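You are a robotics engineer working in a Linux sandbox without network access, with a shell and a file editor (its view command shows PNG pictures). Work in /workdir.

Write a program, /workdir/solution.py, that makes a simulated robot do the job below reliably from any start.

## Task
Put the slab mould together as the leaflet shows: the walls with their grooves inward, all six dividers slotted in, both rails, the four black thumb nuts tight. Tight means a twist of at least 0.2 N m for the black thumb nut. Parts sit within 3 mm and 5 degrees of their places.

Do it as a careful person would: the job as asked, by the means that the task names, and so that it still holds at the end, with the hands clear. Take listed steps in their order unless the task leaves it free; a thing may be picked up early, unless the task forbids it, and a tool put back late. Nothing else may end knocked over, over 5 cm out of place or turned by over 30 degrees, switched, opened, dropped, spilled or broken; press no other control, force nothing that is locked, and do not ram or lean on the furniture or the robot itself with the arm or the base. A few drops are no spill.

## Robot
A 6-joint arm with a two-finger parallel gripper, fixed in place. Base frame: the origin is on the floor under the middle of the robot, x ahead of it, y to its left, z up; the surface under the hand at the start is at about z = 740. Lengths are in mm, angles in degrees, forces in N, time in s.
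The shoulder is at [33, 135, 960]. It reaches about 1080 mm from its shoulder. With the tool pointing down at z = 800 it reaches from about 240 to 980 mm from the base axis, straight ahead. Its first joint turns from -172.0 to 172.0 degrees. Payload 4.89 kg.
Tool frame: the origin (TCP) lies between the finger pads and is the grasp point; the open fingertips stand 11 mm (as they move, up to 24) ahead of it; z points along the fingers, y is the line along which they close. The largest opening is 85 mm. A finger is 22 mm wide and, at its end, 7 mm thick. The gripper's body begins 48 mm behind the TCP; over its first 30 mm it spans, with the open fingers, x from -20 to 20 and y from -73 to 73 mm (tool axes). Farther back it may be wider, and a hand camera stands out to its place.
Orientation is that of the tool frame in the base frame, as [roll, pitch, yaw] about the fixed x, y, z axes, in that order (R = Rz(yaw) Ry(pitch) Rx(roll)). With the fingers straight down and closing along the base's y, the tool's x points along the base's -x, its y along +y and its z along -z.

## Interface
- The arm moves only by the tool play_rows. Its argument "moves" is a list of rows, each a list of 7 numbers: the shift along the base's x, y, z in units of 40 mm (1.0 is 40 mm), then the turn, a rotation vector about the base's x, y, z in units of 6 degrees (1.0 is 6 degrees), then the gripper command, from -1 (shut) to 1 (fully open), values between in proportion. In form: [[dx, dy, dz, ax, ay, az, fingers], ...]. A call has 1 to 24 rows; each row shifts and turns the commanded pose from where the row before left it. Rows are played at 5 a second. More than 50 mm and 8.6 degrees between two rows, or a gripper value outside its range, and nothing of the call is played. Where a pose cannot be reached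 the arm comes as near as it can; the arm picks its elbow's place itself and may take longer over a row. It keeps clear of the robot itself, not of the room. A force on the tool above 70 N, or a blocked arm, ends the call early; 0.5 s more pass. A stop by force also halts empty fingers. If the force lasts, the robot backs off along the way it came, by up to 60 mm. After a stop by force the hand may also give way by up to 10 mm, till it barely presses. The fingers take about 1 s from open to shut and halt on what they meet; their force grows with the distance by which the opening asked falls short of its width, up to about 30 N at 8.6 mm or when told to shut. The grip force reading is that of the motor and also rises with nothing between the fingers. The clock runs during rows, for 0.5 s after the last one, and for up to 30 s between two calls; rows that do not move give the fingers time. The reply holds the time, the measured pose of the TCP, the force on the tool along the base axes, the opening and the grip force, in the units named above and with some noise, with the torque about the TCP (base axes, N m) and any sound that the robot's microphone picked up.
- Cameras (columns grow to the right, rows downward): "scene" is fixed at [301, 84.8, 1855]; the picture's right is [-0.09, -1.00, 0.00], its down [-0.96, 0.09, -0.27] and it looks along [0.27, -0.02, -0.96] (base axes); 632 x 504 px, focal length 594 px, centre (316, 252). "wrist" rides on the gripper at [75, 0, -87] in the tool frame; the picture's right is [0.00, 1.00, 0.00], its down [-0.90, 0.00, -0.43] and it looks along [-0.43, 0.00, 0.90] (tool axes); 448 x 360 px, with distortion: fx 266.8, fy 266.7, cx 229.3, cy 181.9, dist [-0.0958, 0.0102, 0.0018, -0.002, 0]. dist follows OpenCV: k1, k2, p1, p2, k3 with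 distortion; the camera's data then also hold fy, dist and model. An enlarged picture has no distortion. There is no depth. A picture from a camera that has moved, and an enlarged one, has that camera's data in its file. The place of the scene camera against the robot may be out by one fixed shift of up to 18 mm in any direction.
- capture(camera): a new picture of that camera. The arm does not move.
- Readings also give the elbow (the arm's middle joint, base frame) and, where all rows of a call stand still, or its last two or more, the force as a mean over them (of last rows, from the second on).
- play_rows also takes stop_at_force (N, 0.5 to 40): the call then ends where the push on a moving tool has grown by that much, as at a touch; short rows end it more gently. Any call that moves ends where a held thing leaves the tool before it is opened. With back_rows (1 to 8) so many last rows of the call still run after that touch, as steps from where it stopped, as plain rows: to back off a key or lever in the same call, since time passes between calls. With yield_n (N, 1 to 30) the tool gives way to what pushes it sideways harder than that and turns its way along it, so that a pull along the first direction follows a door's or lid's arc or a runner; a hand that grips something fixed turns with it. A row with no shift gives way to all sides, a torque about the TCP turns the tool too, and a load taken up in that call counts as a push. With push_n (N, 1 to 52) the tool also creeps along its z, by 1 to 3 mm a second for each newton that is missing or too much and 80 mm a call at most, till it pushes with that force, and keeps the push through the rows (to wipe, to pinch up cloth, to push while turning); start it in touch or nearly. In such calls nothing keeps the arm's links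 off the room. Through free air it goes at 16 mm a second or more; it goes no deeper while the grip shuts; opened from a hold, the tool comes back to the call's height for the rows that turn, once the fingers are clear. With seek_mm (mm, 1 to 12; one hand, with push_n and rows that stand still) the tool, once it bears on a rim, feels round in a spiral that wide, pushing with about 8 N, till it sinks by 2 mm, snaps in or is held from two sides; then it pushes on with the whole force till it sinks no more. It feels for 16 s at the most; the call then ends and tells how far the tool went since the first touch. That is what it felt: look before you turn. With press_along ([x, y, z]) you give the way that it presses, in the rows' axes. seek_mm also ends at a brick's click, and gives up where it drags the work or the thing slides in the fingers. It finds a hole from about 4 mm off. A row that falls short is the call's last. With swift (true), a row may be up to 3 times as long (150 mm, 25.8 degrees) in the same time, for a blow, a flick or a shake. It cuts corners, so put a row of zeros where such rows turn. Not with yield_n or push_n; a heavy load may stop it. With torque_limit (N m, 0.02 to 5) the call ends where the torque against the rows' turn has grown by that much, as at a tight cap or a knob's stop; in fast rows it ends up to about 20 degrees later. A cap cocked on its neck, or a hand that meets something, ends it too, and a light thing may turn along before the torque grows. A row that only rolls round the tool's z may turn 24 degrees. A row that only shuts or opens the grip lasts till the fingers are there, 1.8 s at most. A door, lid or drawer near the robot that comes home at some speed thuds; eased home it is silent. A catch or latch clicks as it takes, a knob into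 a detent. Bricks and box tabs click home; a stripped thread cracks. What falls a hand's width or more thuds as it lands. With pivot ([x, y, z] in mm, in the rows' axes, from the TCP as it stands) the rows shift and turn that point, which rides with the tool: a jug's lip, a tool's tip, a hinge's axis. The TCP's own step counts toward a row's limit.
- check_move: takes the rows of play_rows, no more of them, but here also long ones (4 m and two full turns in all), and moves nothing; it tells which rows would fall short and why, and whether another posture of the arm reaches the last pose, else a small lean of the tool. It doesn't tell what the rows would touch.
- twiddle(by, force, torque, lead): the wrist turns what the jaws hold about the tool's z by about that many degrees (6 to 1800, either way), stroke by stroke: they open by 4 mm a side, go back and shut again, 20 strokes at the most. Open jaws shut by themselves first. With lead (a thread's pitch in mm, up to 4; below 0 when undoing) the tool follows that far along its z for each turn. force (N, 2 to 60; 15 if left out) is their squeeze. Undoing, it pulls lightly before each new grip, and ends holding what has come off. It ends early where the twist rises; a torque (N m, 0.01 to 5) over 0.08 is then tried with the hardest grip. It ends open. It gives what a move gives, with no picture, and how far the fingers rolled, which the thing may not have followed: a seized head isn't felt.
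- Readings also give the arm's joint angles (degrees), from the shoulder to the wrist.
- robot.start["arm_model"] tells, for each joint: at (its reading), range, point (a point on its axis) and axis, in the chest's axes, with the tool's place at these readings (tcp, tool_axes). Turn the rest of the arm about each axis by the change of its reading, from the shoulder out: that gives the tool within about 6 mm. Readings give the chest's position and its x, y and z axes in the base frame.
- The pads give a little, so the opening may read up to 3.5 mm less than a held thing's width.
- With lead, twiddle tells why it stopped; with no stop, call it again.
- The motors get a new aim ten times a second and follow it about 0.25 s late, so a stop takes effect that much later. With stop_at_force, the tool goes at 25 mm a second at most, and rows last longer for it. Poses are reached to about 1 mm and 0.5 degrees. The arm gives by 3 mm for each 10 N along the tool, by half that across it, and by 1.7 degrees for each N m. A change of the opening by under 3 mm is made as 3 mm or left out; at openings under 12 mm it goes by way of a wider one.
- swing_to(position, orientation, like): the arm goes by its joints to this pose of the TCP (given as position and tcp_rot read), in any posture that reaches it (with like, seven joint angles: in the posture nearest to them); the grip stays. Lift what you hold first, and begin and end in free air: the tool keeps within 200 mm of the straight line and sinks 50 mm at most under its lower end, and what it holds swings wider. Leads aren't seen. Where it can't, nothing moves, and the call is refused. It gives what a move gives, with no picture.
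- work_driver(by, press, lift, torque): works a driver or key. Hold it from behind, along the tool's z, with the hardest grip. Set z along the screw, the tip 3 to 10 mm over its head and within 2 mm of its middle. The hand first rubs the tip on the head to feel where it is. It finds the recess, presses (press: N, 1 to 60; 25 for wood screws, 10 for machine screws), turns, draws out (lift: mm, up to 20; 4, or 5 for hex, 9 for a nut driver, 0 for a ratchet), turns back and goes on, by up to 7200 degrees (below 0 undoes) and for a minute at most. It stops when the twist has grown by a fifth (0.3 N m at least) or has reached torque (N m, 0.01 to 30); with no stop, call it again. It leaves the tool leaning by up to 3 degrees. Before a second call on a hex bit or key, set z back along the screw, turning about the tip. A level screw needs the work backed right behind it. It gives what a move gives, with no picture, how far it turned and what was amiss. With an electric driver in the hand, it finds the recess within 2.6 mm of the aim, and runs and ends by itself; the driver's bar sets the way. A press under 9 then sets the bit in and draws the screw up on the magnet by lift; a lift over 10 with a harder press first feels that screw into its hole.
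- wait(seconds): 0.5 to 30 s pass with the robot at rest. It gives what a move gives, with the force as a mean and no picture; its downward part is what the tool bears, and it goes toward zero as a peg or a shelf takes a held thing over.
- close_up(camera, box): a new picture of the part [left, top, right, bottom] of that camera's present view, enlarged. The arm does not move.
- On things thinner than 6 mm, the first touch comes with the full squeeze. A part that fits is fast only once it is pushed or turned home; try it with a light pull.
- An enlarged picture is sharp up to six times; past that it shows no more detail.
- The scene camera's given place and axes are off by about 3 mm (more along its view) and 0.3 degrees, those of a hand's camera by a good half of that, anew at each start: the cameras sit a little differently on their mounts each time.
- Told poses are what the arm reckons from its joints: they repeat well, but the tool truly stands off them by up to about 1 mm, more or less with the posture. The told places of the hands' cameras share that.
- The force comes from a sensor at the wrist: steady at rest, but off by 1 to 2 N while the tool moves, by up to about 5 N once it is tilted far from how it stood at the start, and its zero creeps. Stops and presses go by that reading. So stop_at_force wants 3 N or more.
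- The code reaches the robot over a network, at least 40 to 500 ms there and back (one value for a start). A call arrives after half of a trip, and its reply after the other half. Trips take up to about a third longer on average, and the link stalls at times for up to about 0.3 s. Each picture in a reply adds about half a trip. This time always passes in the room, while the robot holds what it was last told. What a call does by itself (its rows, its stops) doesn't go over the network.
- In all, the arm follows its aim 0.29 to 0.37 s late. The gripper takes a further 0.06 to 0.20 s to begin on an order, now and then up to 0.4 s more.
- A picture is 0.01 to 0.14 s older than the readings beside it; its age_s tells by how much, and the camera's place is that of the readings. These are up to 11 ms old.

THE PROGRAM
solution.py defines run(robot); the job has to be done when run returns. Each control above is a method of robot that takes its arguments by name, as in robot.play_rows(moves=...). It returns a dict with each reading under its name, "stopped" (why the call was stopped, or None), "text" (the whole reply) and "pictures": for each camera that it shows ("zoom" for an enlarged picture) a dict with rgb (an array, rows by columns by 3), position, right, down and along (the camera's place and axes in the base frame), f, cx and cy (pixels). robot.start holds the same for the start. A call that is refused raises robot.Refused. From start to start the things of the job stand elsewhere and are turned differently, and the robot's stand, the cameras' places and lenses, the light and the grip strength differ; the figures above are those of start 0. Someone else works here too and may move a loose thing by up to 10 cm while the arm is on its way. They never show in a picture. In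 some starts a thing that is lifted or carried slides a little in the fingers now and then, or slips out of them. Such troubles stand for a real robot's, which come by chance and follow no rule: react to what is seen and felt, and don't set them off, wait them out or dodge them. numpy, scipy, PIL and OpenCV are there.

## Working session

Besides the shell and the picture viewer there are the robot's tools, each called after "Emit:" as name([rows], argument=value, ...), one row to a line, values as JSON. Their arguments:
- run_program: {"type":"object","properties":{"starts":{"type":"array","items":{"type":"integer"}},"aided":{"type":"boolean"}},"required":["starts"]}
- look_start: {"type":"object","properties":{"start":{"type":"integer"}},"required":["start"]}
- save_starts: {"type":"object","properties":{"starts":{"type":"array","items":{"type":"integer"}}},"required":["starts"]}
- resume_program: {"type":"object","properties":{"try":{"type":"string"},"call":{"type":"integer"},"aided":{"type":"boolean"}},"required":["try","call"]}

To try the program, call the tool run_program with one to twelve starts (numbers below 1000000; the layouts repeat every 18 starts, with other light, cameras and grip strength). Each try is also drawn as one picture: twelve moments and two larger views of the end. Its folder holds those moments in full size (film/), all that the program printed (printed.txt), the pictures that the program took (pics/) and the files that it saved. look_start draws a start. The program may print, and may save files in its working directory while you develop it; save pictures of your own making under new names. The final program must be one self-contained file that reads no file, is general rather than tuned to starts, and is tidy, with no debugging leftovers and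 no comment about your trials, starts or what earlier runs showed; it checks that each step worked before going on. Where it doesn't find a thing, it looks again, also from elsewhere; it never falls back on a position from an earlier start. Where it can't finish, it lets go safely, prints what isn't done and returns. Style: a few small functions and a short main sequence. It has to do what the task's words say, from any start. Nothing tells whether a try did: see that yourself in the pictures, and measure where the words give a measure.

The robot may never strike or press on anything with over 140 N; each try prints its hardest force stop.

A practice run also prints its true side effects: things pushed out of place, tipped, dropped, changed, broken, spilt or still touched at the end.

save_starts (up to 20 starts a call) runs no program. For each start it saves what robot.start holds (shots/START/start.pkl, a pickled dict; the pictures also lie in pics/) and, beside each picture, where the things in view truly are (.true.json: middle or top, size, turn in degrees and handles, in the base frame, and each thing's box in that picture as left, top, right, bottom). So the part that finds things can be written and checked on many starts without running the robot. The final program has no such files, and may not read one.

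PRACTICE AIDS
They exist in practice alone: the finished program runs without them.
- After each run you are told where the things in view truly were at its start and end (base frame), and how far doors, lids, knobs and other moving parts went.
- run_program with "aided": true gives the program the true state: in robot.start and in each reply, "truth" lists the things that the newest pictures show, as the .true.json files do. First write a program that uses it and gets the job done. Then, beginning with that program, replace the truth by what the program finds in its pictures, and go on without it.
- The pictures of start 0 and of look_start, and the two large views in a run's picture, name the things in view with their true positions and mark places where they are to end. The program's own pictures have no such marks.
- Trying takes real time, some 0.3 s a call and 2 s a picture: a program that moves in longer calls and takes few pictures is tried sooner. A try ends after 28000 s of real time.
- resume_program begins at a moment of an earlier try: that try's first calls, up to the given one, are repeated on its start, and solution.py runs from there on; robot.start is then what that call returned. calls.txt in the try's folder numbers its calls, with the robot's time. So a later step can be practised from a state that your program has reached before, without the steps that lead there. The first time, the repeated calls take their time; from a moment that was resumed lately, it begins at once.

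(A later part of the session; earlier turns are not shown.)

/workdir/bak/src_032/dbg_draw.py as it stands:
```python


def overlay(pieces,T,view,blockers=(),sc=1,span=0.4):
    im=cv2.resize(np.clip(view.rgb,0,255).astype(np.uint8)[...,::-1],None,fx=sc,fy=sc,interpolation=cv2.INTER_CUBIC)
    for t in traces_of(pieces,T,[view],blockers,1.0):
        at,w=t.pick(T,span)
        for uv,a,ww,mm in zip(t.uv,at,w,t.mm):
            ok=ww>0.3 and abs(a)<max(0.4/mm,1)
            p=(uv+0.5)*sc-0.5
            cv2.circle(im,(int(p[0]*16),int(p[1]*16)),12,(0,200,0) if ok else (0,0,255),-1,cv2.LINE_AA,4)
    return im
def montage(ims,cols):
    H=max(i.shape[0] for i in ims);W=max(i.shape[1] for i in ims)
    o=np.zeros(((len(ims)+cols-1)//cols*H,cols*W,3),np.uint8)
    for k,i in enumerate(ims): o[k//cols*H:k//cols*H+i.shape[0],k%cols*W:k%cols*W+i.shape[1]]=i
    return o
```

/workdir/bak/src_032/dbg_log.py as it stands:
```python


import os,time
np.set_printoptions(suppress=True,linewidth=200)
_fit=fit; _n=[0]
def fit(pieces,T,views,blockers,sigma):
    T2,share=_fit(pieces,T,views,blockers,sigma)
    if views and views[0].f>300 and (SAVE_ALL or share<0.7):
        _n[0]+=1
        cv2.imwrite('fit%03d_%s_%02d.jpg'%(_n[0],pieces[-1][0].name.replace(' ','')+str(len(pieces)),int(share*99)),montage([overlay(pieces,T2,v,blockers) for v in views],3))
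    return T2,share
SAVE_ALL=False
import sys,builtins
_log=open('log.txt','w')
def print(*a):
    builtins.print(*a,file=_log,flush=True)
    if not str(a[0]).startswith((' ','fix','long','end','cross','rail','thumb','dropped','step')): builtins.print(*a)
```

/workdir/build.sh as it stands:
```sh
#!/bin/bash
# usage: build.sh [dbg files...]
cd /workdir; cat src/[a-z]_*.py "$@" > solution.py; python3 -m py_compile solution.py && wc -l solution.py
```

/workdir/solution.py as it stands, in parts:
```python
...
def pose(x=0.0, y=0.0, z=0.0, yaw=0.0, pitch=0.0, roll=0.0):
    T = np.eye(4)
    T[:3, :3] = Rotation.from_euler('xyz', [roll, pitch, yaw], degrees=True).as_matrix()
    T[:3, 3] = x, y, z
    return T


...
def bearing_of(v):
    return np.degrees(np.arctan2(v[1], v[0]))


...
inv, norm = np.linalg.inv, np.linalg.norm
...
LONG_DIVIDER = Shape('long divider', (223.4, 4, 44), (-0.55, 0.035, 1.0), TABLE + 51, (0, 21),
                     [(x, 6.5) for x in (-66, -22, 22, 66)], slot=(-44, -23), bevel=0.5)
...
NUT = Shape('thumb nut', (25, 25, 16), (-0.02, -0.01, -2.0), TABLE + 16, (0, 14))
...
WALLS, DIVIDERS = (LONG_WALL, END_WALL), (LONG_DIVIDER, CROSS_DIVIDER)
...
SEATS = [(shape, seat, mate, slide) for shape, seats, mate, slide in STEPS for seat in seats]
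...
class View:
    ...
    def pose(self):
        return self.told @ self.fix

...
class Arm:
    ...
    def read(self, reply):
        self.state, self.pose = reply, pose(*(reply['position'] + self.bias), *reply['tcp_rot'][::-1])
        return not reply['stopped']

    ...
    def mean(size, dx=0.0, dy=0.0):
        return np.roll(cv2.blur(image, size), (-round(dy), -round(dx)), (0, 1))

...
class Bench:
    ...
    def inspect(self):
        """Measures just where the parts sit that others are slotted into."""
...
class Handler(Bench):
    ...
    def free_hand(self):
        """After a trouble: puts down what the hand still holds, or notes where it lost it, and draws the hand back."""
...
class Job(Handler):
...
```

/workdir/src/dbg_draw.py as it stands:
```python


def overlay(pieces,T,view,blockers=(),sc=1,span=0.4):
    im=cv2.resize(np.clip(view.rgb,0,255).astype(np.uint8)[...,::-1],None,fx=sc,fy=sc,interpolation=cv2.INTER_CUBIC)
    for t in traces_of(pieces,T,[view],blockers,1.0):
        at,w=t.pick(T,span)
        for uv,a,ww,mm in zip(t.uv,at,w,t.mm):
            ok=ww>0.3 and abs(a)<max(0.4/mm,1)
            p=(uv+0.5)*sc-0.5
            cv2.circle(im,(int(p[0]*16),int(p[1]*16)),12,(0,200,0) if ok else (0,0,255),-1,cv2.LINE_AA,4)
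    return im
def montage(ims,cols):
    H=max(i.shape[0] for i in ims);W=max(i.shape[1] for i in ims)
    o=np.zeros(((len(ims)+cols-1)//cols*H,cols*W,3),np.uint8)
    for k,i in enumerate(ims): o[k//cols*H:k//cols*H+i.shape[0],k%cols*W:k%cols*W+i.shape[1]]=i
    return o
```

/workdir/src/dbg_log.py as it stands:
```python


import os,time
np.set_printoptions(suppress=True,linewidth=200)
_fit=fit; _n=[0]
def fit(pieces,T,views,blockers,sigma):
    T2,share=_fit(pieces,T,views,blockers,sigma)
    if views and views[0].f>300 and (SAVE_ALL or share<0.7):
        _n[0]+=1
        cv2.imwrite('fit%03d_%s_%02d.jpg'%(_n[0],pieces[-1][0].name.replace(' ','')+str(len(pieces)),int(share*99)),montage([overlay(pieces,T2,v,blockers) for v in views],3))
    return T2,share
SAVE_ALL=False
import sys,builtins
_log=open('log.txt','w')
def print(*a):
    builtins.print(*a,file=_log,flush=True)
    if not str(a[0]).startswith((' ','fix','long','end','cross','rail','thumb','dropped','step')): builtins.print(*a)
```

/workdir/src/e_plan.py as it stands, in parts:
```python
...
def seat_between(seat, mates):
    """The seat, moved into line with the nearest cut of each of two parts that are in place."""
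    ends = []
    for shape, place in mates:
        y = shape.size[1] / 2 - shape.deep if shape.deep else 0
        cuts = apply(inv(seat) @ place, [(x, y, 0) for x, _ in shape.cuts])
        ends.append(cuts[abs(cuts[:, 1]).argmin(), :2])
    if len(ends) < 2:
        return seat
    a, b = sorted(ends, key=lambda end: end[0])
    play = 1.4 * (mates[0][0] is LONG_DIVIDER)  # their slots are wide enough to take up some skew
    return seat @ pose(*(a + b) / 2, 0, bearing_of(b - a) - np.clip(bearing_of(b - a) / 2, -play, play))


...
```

```bash
cd /workdir; cat > src/dbg_off.py <<'E'


_complete=Job.complete
def complete(self,shape,seat,mate,slide):
    global print
    _complete(self,shape,seat,mate,slide); n=len(self.placed)
    tr=self.arm.robot.capture(camera='scene').get('truth',[]); b=[t for t in tr if t['name'].endswith('base')]
    line='OFF %d true base %s'%(n,(b[0]['centre'][:2],b[0]['yaw']) if b else None)
    if n in (2,4,6,10,12,13,14,15,16):
        keep,p0=(self.base,list(self.placed)),print; print=lambda *a:None
        try:
            self.free_hand(); self.inspect()
            nom=lambda s,T:min((q[1][:2,3] for q in SEATS if q[0] is s),key=lambda p:norm(p-T[:2,3]))
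            line+=' seen %s '%self.base[:2,3].round(1)+' '.join('%s%s'%(s.name[0]+s.name.split()[1][0],(self.base[:2,:2]@np.mean([T[:2,3]-nom(k,T) for k,T in self.placed if k is s],0)).round(1)) for s in WALLS+DIVIDERS if any(k is s for k,_ in self.placed))
            line+=' worst %.1f'%max(norm(T[:2,3]-nom(k,T)) for k,T in self.placed if k is not NUT)
        except Trouble: pass
        print=p0; self.base,self.placed=keep
    print(' '+line)
Job.complete=complete
E
./build.sh src/dbg_draw.py src/dbg_log.py src/dbg_off.py; python3 -c "import ast;ast.parse(open('solution.py').read())"
```

```text
1553 solution.py
```

Emit:
run_program(starts=[182,194,196,190], aided=true)

```text
start 182: the program ran to its end; ended at 1935 s after 894 calls; force stops 0; side effects: none; picture: runs/034_start182/film.png
truly, at the start (base frame, mm): slab mould base middle [439.0, -231.0, 784.0], turned -98.0 degrees; long wall middle [537.0, 133.0, 762.0], turned 85.0 degrees; end wall middle [835.0, -536.0, 762.0], turned 53.0 degrees; long divider middle [706.0, -603.0, 769.0], turned -96.0 degrees; clamp rail middle [668.0, 74.0, 756.0], turned -78.0 degrees; long wall middle [601.0, 97.0, 762.0], turned 89.0 degrees; end wall middle [679.0, -386.0, 762.0], turned -25.0 degrees; long divider middle [740.0, -607.0, 769.0], turned -96.0 degrees; clamp rail middle [721.0, 85.0, 756.0], turned -78.0 degrees; cross divider middle [571.0, -587.0, 769.0], turned -96.0 degrees; cross divider middle [605.0, -591.0, 769.0], turned -96.0 degrees; cross divider middle [639.0, -595.0, 769.0], turned -96.0 degrees; cross divider middle [672.0, -599.0, 769.0], turned -96.0 degrees; black thumb nut middle [944.0, 40.0, 748.0], turned 35.0 degrees; black thumb nut middle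 [652.0, -129.0, 748.0], turned 99.0 degrees; black thumb nut middle [752.0, -308.0, 748.0], turned -80.0 degrees
truly, at the end (base frame, mm): slab mould base middle [438.0, -230.0, 784.0], turned -98.0 degrees; long wall middle [529.0, -243.0, 782.0], turned -98.0 degrees; end wall middle [422.0, -345.0, 782.0], turned 172.0 degrees; long divider middle [413.0, -227.0, 782.0], turned -98.0 degrees; clamp rail middle [455.0, -115.0, 809.0], turned -8.0 degrees; long wall middle [349.0, -216.0, 782.0], turned 82.0 degrees; end wall middle [456.0, -115.0, 782.0], turned -8.0 degrees; long divider middle [466.0, -235.0, 782.0], turned -98.0 degrees; clamp rail middle [421.0, -345.0, 809.0], turned -8.0 degrees; cross divider middle [443.0, -210.0, 782.0], turned -8.0 degrees; cross divider middle [436.0, -253.0, 782.0], turned -8.0 degrees; cross divider middle [449.0, -165.0, 782.0], turned -8.0 degrees; cross divider middle [430.0, -296.0, 782.0], turned -8.0 degrees; black thumb nut middle [547.0, -128.0, 822.0], turned 175.0 degrees; black thumb nut middle [514.0, -358.0, 822.0], turned 61.0 degrees; black thumb nut middle [329.0, -331.0, 822.0], turned -146.0 degrees
The mould is together and its nuts are tight.

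start 194: the program ran to its end; ended at 2175 s after 974 calls; force stops 0; side effects: none; picture: runs/034_start194/film.png
truly, at the start (base frame, mm): slab mould base middle [597.0, -174.0, 784.0], turned -88.0 degrees; long wall middle [405.0, 119.0, 762.0], turned 130.0 degrees; end wall middle [775.0, -213.0, 762.0], turned 95.0 degrees; long divider middle [642.0, -480.0, 769.0], turned -56.0 degrees; clamp rail middle [636.0, 105.0, 756.0], turned -83.0 degrees; long wall middle [557.0, 183.0, 762.0], turned 92.0 degrees; end wall middle [857.0, -489.0, 762.0], turned 25.0 degrees; long divider middle [671.0, -462.0, 769.0], turned -56.0 degrees; clamp rail middle [690.0, 112.0, 756.0], turned -83.0 degrees; cross divider middle [529.0, -556.0, 769.0], turned -56.0 degrees; cross divider middle [557.0, -537.0, 769.0], turned -56.0 degrees; cross divider middle [586.0, -518.0, 769.0], turned -56.0 degrees; cross divider middle [614.0, -499.0, 769.0], turned -56.0 degrees; black thumb nut middle [772.0, -79.0, 748.0], turned 121.0 degrees; black thumb nut middle [789.0, 49.0, 748.0], turned -94.0 degrees; black thumb nut middle [552.0, 6.0, 748.0], turned -5.0 degrees
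truly, at the end (base frame, mm): slab mould base middle [595.0, -173.0, 784.0], turned -88.0 degrees; long wall middle [504.0, -177.0, 782.0], turned 92.0 degrees; end wall middle [592.0, -58.0, 782.0], turned 2.0 degrees; long divider middle [623.0, -173.0, 782.0], turned -88.0 degrees; clamp rail middle [591.0, -57.0, 809.0], turned 2.0 degrees; long wall middle [687.0, -170.0, 782.0], turned -88.0 degrees; end wall middle [600.0, -290.0, 782.0], turned -178.0 degrees; long divider middle [569.0, -175.0, 782.0], turned -88.0 degrees; clamp rail middle [599.0, -289.0, 809.0], turned 2.0 degrees; cross divider middle [599.0, -240.0, 782.0], turned 2.0 degrees; cross divider middle [594.0, -108.0, 782.0], turned 2.0 degrees; cross divider middle [597.0, -196.0, 782.0], turned 2.0 degrees; cross divider middle [596.0, -151.0, 782.0], turned 2.0 degrees; black thumb nut middle [498.0, -61.0, 822.0], turned 0.0 degrees; black thumb nut middle [506.0, -293.0, 822.0], turned -166.0 degrees; black thumb nut middle [693.0, -286.0, 822.0], turned -11.0 degrees
The mould is together and its nuts are tight.

start 196: the program ran to its end; ended at 1778 s after 895 calls; force stops 0; side effects: none; picture: runs/034_start196/film.png
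truly, at the start (base frame, mm): slab mould base middle [616.0, -276.0, 784.0], turned -166.0 degrees; long wall middle [512.0, -34.0, 762.0], turned -172.0 degrees; end wall middle [831.0, -487.0, 762.0], turned 86.0 degrees; long divider middle [734.0, -551.0, 769.0], turned -91.0 degrees; clamp rail middle [701.0, 69.0, 756.0], turned -91.0 degrees; long wall middle [964.0, 125.0, 762.0], turned 95.0 degrees; end wall middle [892.0, -552.0, 762.0], turned -90.0 degrees; long divider middle [768.0, -552.0, 769.0], turned -91.0 degrees; clamp rail middle [755.0, 69.0, 756.0], turned -91.0 degrees; cross divider middle [598.0, -549.0, 769.0], turned -91.0 degrees; cross divider middle [632.0, -550.0, 769.0], turned -91.0 degrees; cross divider middle [666.0, -550.0, 769.0], turned -91.0 degrees; cross divider middle [700.0, -551.0, 769.0], turned -91.0 degrees; black thumb nut middle [610.0, 186.0, 748.0], turned -94.0 degrees; black thumb nut middle [754.0, -87.0, 748.0], turned 129.0 degrees; black thumb nut middle [823.0, -146.0, 748.0], turned 2.0 degrees
truly, at the end (base frame, mm): slab mould base middle [614.0, -275.0, 784.0], turned -166.0 degrees; long wall middle [591.0, -186.0, 782.0], turned 14.0 degrees; end wall middle [727.0, -245.0, 782.0], turned -75.0 degrees; long divider middle [608.0, -248.0, 782.0], turned 14.0 degrees; clamp rail middle [727.0, -246.0, 809.0], turned -76.0 degrees; long wall middle [637.0, -362.0, 782.0], turned -166.0 degrees; end wall middle [502.0, -303.0, 782.0], turned 105.0 degrees; long divider middle [623.0, -300.0, 782.0], turned 14.0 degrees; clamp rail middle [503.0, -304.0, 809.0], turned -76.0 degrees; cross divider middle [637.0, -268.0, 782.0], turned -75.0 degrees; cross divider middle [594.0, -279.0, 782.0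], turned -75.0 degrees; cross divider middle [680.0, -258.0, 782.0], turned -75.0 degrees; cross divider middle [551.0, -291.0, 782.0], turned -75.0 degrees; black thumb nut middle [750.0, -336.0, 822.0], turned -177.0 degrees; black thumb nut middle [525.0, -394.0, 822.0], turned 57.0 degrees; black thumb nut middle [704.0, -155.0, 822.0], turned -52.0 degrees
The mould is together and its nuts are tight.

start 190: the program ran to its end; ended at 2233 s after 1014 calls; force stops 0; side effects: none; picture: runs/034_start190/film.png
truly, at the start (base frame, mm): slab mould base middle [620.0, -68.0, 784.0], turned -81.0 degrees; long wall middle [549.0, 307.0, 762.0], turned -95.0 degrees; end wall middle [704.0, -343.0, 762.0], turned -71.0 degrees; long divider middle [536.0, -367.0, 769.0], turned -96.0 degrees; clamp rail middle [627.0, 267.0, 756.0], turned -96.0 degrees; long wall middle [379.0, 107.0, 762.0], turned 89.0 degrees; end wall middle [860.0, -341.0, 762.0], turned -159.0 degrees; long divider middle [570.0, -370.0, 769.0], turned -96.0 degrees; clamp rail middle [680.0, 261.0, 756.0], turned -96.0 degrees; cross divider middle [401.0, -353.0, 769.0], turned -96.0 degrees; cross divider middle [434.0, -356.0, 769.0], turned -96.0 degrees; cross divider middle [468.0, -360.0, 769.0], turned -96.0 degrees; cross divider middle [502.0, -363.0, 769.0], turned -96.0 degrees; black thumb nut middle [632.0, 407.0, 748.0], turned 114.0 degrees; black thumb nut middle [833.0, 261.0, 748.0], turned -78.0 degrees; black thumb nut middle [648.0, 463.0, 748.0], turned -95.0 degrees
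truly, at the end (base frame, mm): slab mould base middle [620.0, -67.0, 784.0], turned -82.0 degrees; long wall middle [710.0, -53.0, 782.0], turned -81.0 degrees; end wall middle [603.0, 49.0, 782.0], turned 9.0 degrees; long divider middle [648.0, -64.0, 782.0], turned -81.0 degrees; clamp rail middle [637.0, -182.0, 809.0], turned -172.0 degrees; long wall middle [529.0, -80.0, 782.0], turned 98.0 degrees; end wall middle [638.0, -182.0, 782.0], turned -171.0 degrees; long divider middle [594.0, -72.0, 782.0], turned -81.0 degrees; clamp rail middle [603.0, 47.0, 809.0], turned -172.0 degrees; cross divider middle [631.0, -133.0, 782.0], turned 9.0 degrees; cross divider middle [611.0, -2.0, 782.0], turned 9.0 degrees; cross divider middle [625.0, -89.0, 782.0], turned 8.0 degrees; cross divider middle [618.0, -46.0, 782.0], turned 9.0 degrees; black thumb nut middle [510.0, 34.0, 822.0], turned 28.0 degrees; black thumb nut middle [729.0, -168.0, 822.0], turned -168.0 degrees; black thumb nut middle [695.0, 61.0, 822.0], turned 177.0 degrees
The mould is together and its nuts are tight.
```

```bash
cd /workdir; for s in 182 194 196 190; do echo $s; grep OFF runs/034_start$s/log.txt | grep seen | sed 's/true base//; s/  */ /g' | cut -c1-170; done; grep -h twiddle runs/034_start182/log.txt | cut -c1-60
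```

```text
182
 OFF 2 ([439.0, -231.0], -98.0) seen [ 439.6 -230.7] lw[0.5 0.2] worst 0.7
 OFF 4 ([439.0, -231.0], -98.0) seen [ 439.5 -230.4] lw[0.6 0.2] ew[ 1.2 -0.1] worst 2.0
 OFF 6 ([439.0, -231.0], -98.0) seen [ 439.5 -230.4] lw[ 0.7 -0. ] ew[ 1. -0.3] ld[ 1.4 -1.4] worst 2.1
 OFF 10 ([439.0, -231.0], -98.0) seen [ 439.7 -230.7] lw[0.9 0.1] ew[ 1.3 -0. ] ld[ 1.6 -0.7] cd[ 1.7 -1.4] worst 2.3
 OFF 12 ([439.0, -231.0], -98.0) seen [ 439.8 -230.8] lw[1. 0.1] ew[ 1.3 -0.2] ld[ 1.6 -0.8] cd[ 1.7 -1.4] worst 2.4
 OFF 13 ([439.0, -231.0], -98.0) seen [ 439.6 -230.8] lw[1. 0.3] ew[ 1.1 -0.1] ld[ 1.6 -0.7] cd[ 1.5 -1.3] worst 2.3
 OFF 14 ([439.0, -230.0], -98.0) seen [ 439.2 -230.2] lw[0.8 0. ] ew[ 1. -0.2] ld[ 1.5 -1.1] cd[ 1.6 -1.5] worst 2.4
 OFF 15 ([438.0, -230.0], -98.0) seen [ 439. -230.4] lw[0.9 0.3] ew[1.1 0.2] ld[ 1.6 -0.5] cd[ 1.7 -1.1] worst 2.2
 OFF 16 ([438.0, -230.0], -98.0) seen [ 438.3 -229.7] lw[0.9 0.2] ew[ 1.4 -0.1] ld[ 1.7 -0.7] cd[ 1.8 -1.3] worst 2.4
194
 OFF 2 ([597.0, -174.0], -88.0) seen [ 596.4 -174.8] lw[0.3 0. ] worst 0.5
 OFF 4 ([597.0, -174.0], -88.0) seen [ 596.7 -174.7] lw[ 0.4 -0.1] ew[ 0.6 -0.2] worst 1.1
 OFF 6 ([597.0, -174.0], -88.0) seen [ 596.2 -174.8] lw[ 0.5 -0.1] ew[ 0.8 -0.1] ld[ 1.2 -0.4] worst 1.5
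 OFF 10 ([597.0, -174.0], -88.0) seen [ 596.5 -174.9] lw[ 0.6 -0.1] ew[ 1. -0.1] ld[ 1.6 -0.7] cd[ 1.7 -0.6] worst 2.0
 OFF 12 ([597.0, -174.0], -88.0) seen [ 596. -174.8] lw[ 0.7 -0.2] ew[ 1. -0.6] ld[ 1.7 -1. ] cd[ 1.8 -0.6] worst 2.0
 OFF 13 ([597.0, -174.0], -88.0) seen [ 596.6 -174.5] lw[ 0.7 -0.3] ew[ 1.3 -0.6] ld[ 1.7 -1.2] cd[ 1.8 -0.6] worst 2.3
 OFF 14 ([596.0, -174.0], -88.0) seen [ 595.8 -174.3] lw[ 0.6 -0.2] ew[ 1.3 -0.6] ld[ 1.7 -1.1] cd[ 1.8 -0.6] worst 2.0
 OFF 15 ([596.0, -174.0], -88.0) seen [ 595.5 -174.2] lw[ 0.6 -0.2] ew[ 1. -0.4] ld[ 1.6 -0.9] cd[ 1.8 -0.4] worst 2.0
 OFF 16 ([595.0, -173.0], -88.0) seen [ 594.8 -173.8] lw[0.6 0. ] ew[ 1.2 -0.5] ld[ 1.7 -0.3] cd[ 1.9 -0.4] worst 2.1
196
 OFF 2 ([616.0, -276.0], -166.0) seen [ 616.1 -275.8] lw[-0. 0.5] worst 0.6
 OFF 4 ([616.0, -276.0], -166.0) seen [ 616.2 -275.5] lw[-0.1 0.7] ew[-0.5 0.5] worst 1.7
 OFF 6 ([616.0, -276.0], -166.0) seen [ 616.3 -275.7] lw[0. 0.6] ew[-0.3 0.9] ld[0.4 1.1] worst 1.5
 OFF 10 ([616.0, -276.0], -166.0) seen [ 616.3 -275.9] lw[-0. 0.7] ew[-0.3 0.8] ld[1.2 0.8] cd[1.1 1. ] worst 2.0
 OFF 12 ([616.0, -276.0], -166.0) seen [ 616.3 -275.8] lw[0.1 0.7] ew[0.1 0.9] ld[1.5 0.9] cd[1.1 0.9] worst 2.1
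 OFF 13 ([615.0, -276.0], -166.0) seen [ 615.8 -275.4] lw[0.1 0.6] ew[-0. 1.4] ld[0.8 0.6] cd[1.1 1. ] worst 1.8
 OFF 14 ([615.0, -275.0], -166.0) seen [ 615.5 -274.8] lw[-0. 0.7] ew[-0. 1.1] ld[0.8 0.7] cd[1. 1.2] worst 2.0
 OFF 15 ([615.0, -275.0], -166.0) seen [ 616.2 -274.1] lw[-0.7 0.3] ew[-1.2 0.4] ld[-0.7 0.1] cd[-0.2 0.7] worst 1.9
 OFF 16 ([614.0, -275.0], -166.0) seen [ 615.3 -274.2] lw[-0.1 0.6] ew[-0.1 0.7] ld[0.2 0.4] cd[0.8 0.8] worst 1.7
190
 OFF 2 ([621.0, -68.0], -81.0) seen [622. -67.2] lw[-0. 0.5] worst 0.8
 OFF 4 ([621.0, -68.0], -81.0) seen [622. -67.2] lw[0. 0.6] ew[0.7 0.7] worst 1.7
 OFF 6 ([621.0, -68.0], -81.0) seen [622. -67.2] lw[-0.1 0.4] ew[0.8 0.4] ld[ 1.1 -0.1] worst 1.5
 OFF 10 ([621.0, -68.0], -81.0) seen [622.1 -67.6] lw[0. 0.5] ew[0.7 0.3] ld[ 1.4 -0.3] cd[ 1.5 -0.4] worst 1.7
 OFF 12 ([621.0, -68.0], -81.0) seen [621.9 -67.3] lw[0.2 0.5] ew[0.8 0.5] ld[ 1.5 -0.4] cd[ 1.6 -0.4] worst 1.9
 OFF 13 ([621.0, -68.0], -81.0) seen [621.8 -67.3] lw[0.2 0.4] ew[0.9 0.5] ld[ 1.5 -0.4] cd[ 1.6 -0.5] worst 1.8
 OFF 14 ([621.0, -68.0], -81.0) seen [621.7 -67.1] lw[0.1 0.3] ew[0.8 0.4] ld[ 1.5 -0.2] cd[ 1.5 -0.7] worst 2.0
 OFF 15 ([620.0, -67.0], -82.0) seen [621. -67.2] lw[0.2 0.6] ew[0.9 0.8] ld[ 1.6 -0.7] cd[ 1.6 -0.3] worst 1.8
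 OFF 16 ([620.0, -67.0], -82.0) seen [620.6 -68.1] lw[0.1 1.1] ew[0.7 1.9] ld[ 1.5 -0. ] cd[1.4 0.8] worst 2.6
  twiddle [ -0.2   0.4   0.9   0.2  -0.5 159.6] None 1060.0 
  twiddle [  0.   -0.    2.6   0.9   0.8 159.7] None 1060.0 
  twiddle [ 0.  -0.7  0.7  0.1 -0.2 68.9] the twist at the w
  twiddle [  1.4  -0.1   1.    0.7  -0.4 160. ] None 1060.0 
  twiddle [  0.6   0.1   0.3   1.   -0.9 159.7] None 1060.0 
  twiddle [ 0.8 -0.  -0.2  0.3 -0.4 13.1] the twist at the w
  twiddle [  1.4  -0.4   1.7  -0.7   0.4 149.6] None 1050.0 
  twiddle [  2.   -0.8   2.    0.6   0.2 149.8] None 1050.0 
  twiddle [ 1.4 -0.5  0.4 -0.   0.2  5.7] the twist at the w
  twiddle [  0.2   0.6   1.4   1.2   0.2 159.6] None 1060.0 
  twiddle [  0.2   1.1   1.1   0.8  -0.6 160. ] None 1060.0 
  twiddle [ 0.3  1.   1.1 -0.1 -0.4  0.3] the twist at the w
```

```bash
cd /workdir; cat > tmp/b1.py <<'E'
import re,glob,numpy as np,sys
np.set_printoptions(suppress=True,precision=2)
num=lambda s:[float(x) for x in re.findall(r'-?\d+\.?\d*',s)]
D={};per={}
for pat in sys.argv[1:]:
  for f in sorted(glob.glob('runs/%s_*/log.txt'%pat)):
    for l in open(f):
        if l.startswith('step'): k=' '.join(l.split()[1:-1]); rim=False
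        if l.startswith('  settle'): st=num(l)[:3]
        if l.startswith('  rim'): rim=True; D.setdefault((k,'rim'),[]).append(num(l)[:3])
        if l.startswith('  lower'):
            b=re.findall(r'\[([^\]]*)\]',l); v=num(b[1])+num(b[2])+st[:2]
            D.setdefault((k,'after rim' if rim else 'clean'),[]).append(v); per.setdefault(f,[]).append(v[:2])
for k in sorted(D): a=np.array(D[k]); print(k,len(a),np.median(a,0),a.std(0)[:2])
print(' '.join(str(np.mean(v,0).round(1)) for v in per.values()))
E
python3 tmp/b1.py 027 031 034
```

```text
('cross divider', 'clean') 109 [ 0.21 -0.06  0.38 -0.3  -0.1   2.8   0.   -0.03] [0.34 0.31]
('end wall', 'after rim') 2 [-1.92 -0.12  0.07  4.35  1.25  2.8   0.28 -0.09] [0.21 1.02]
('end wall', 'clean') 54 [ 0.24 -0.01  0.26 -0.25 -0.1   2.3   0.03 -0.02] [0.4  0.33]
('end wall', 'rim') 2 [-0.45  0.25 43.15] [0.05 0.15]
('long divider', 'after rim') 1 [ 0.09  1.19 -1.85 -0.6  -2.7   0.9   0.07 -0.2 ] [0. 0.]
('long divider', 'clean') 55 [ 0.13  0.02 -0.09 -0.1  -0.2   1.4   0.07 -0.02] [0.31 0.36]
('long divider', 'rim') 1 [ 0.   1.2 19.5] [0. 0.]
('long wall', 'after rim') 6 [ 0.13 -0.09 -0.1   0.05 -0.05  0.7   0.07 -0.1 ] [2.82 1.29]
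('long wall', 'clean') 53 [ 0.16 -0.05  0.44 -0.2   0.2   2.4  -0.01  0.03] [0.34 0.32]
('long wall', 'rim') 7 [ 0.2  0.1 66.6] [1.14 0.57]
('rail', 'clean') 55 [ 0.15 -0.13  0.38 -0.6   0.    3.5  -0.04  0.  ] [0.29 0.32]
('thumb nut', 'after rim') 12 [ 0.89 -0.77  4.03  0.3  -0.35  0.85  0.03 -0.07] [0.4  0.59]
('thumb nut', 'clean') 95 [ 0.4  -0.35  4.88  0.2  -0.2   0.5  -0.03  0.  ] [0.39 0.37]
('thumb nut', 'rim') 12 [ 0.1   0.04 11.9 ] [0.33 0.29]
[-0.1  0. ] [ 0.4 -0.1] [-0.  -0.1] [ 0.5 -0.1] [ 0.2 -0. ] [0.3 0.1] [0.2 0.1] [ 0.2 -0.2] [-0.  -0.2] [ 0.2 -0.2] [ 0.2 -0.2] [ 0.5 -0.2] [ 0.4 -0.2] [0.1 0.1] [ 0.  -0.3] [ 0.2 -0.4] [ 0.2 -0. ] [-1.  -0.6] [0.3 0.1] [ 0.4 -0.1] [ 0.1 -0.1] [ 0.4 -0.2] [ 0.2 -0.1] [ 0.4 -0.2] [ 0.1 -0.1] [ 0.4 -0.2] [ 0.5 -0.2] [-0.  -0.2]
```

```bash
cd /workdir; python3 - <<'E'
def sub(f,a,b):
    s=open(f).read(); assert s.count(a)==1,(f,a,s.count(a)); open(f,'w').write(s.replace(a,b))
sub('src/e_plan.py','''    """The seat, moved into line with the nearest cut of each of two parts that are in place."""''',
'''    """The seat, moved into line with the cuts of two parts that are in place, less what their play can take up."""''')
sub('src/e_plan.py','''    play = 1.4 * (mates[0][0] is LONG_DIVIDER)  # their slots are wide enough to take up some skew
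    return seat @ pose(*(a + b) / 2, 0, bearing_of(b - a) - np.clip(bearing_of(b - a) / 2, -play, play))''',
'''    off = np.r_[(a + b) / 2, 0, bearing_of(b - a)]
    play = np.array((0.3, 0.5, 0, 1.4) if mates[0][0] is LONG_DIVIDER else (0.5, 0.2, 0, 0))
    return seat @ pose(*off - np.clip(off * (1, 1, 1, 0.5), -play, play))''')
E
sed -i 's/if n in (2,4,6,10,12,13,14,15,16)/if n in (2,4,6,10,12,16)/' src/dbg_off.py; cat src/dbg_nonut.py; ./build.sh src/dbg_draw.py src/dbg_log.py src/dbg_off.py src/dbg_nonut.py; python3 -c "import ast;ast.parse(open('solution.py').read())"
```

```text
SEATS=SEATS[:13]
_fp=Bench.find_parts
Bench.find_parts=lambda self,views: (_fp(self,views),len(self.loose)==16)[1]
1559 solution.py
```

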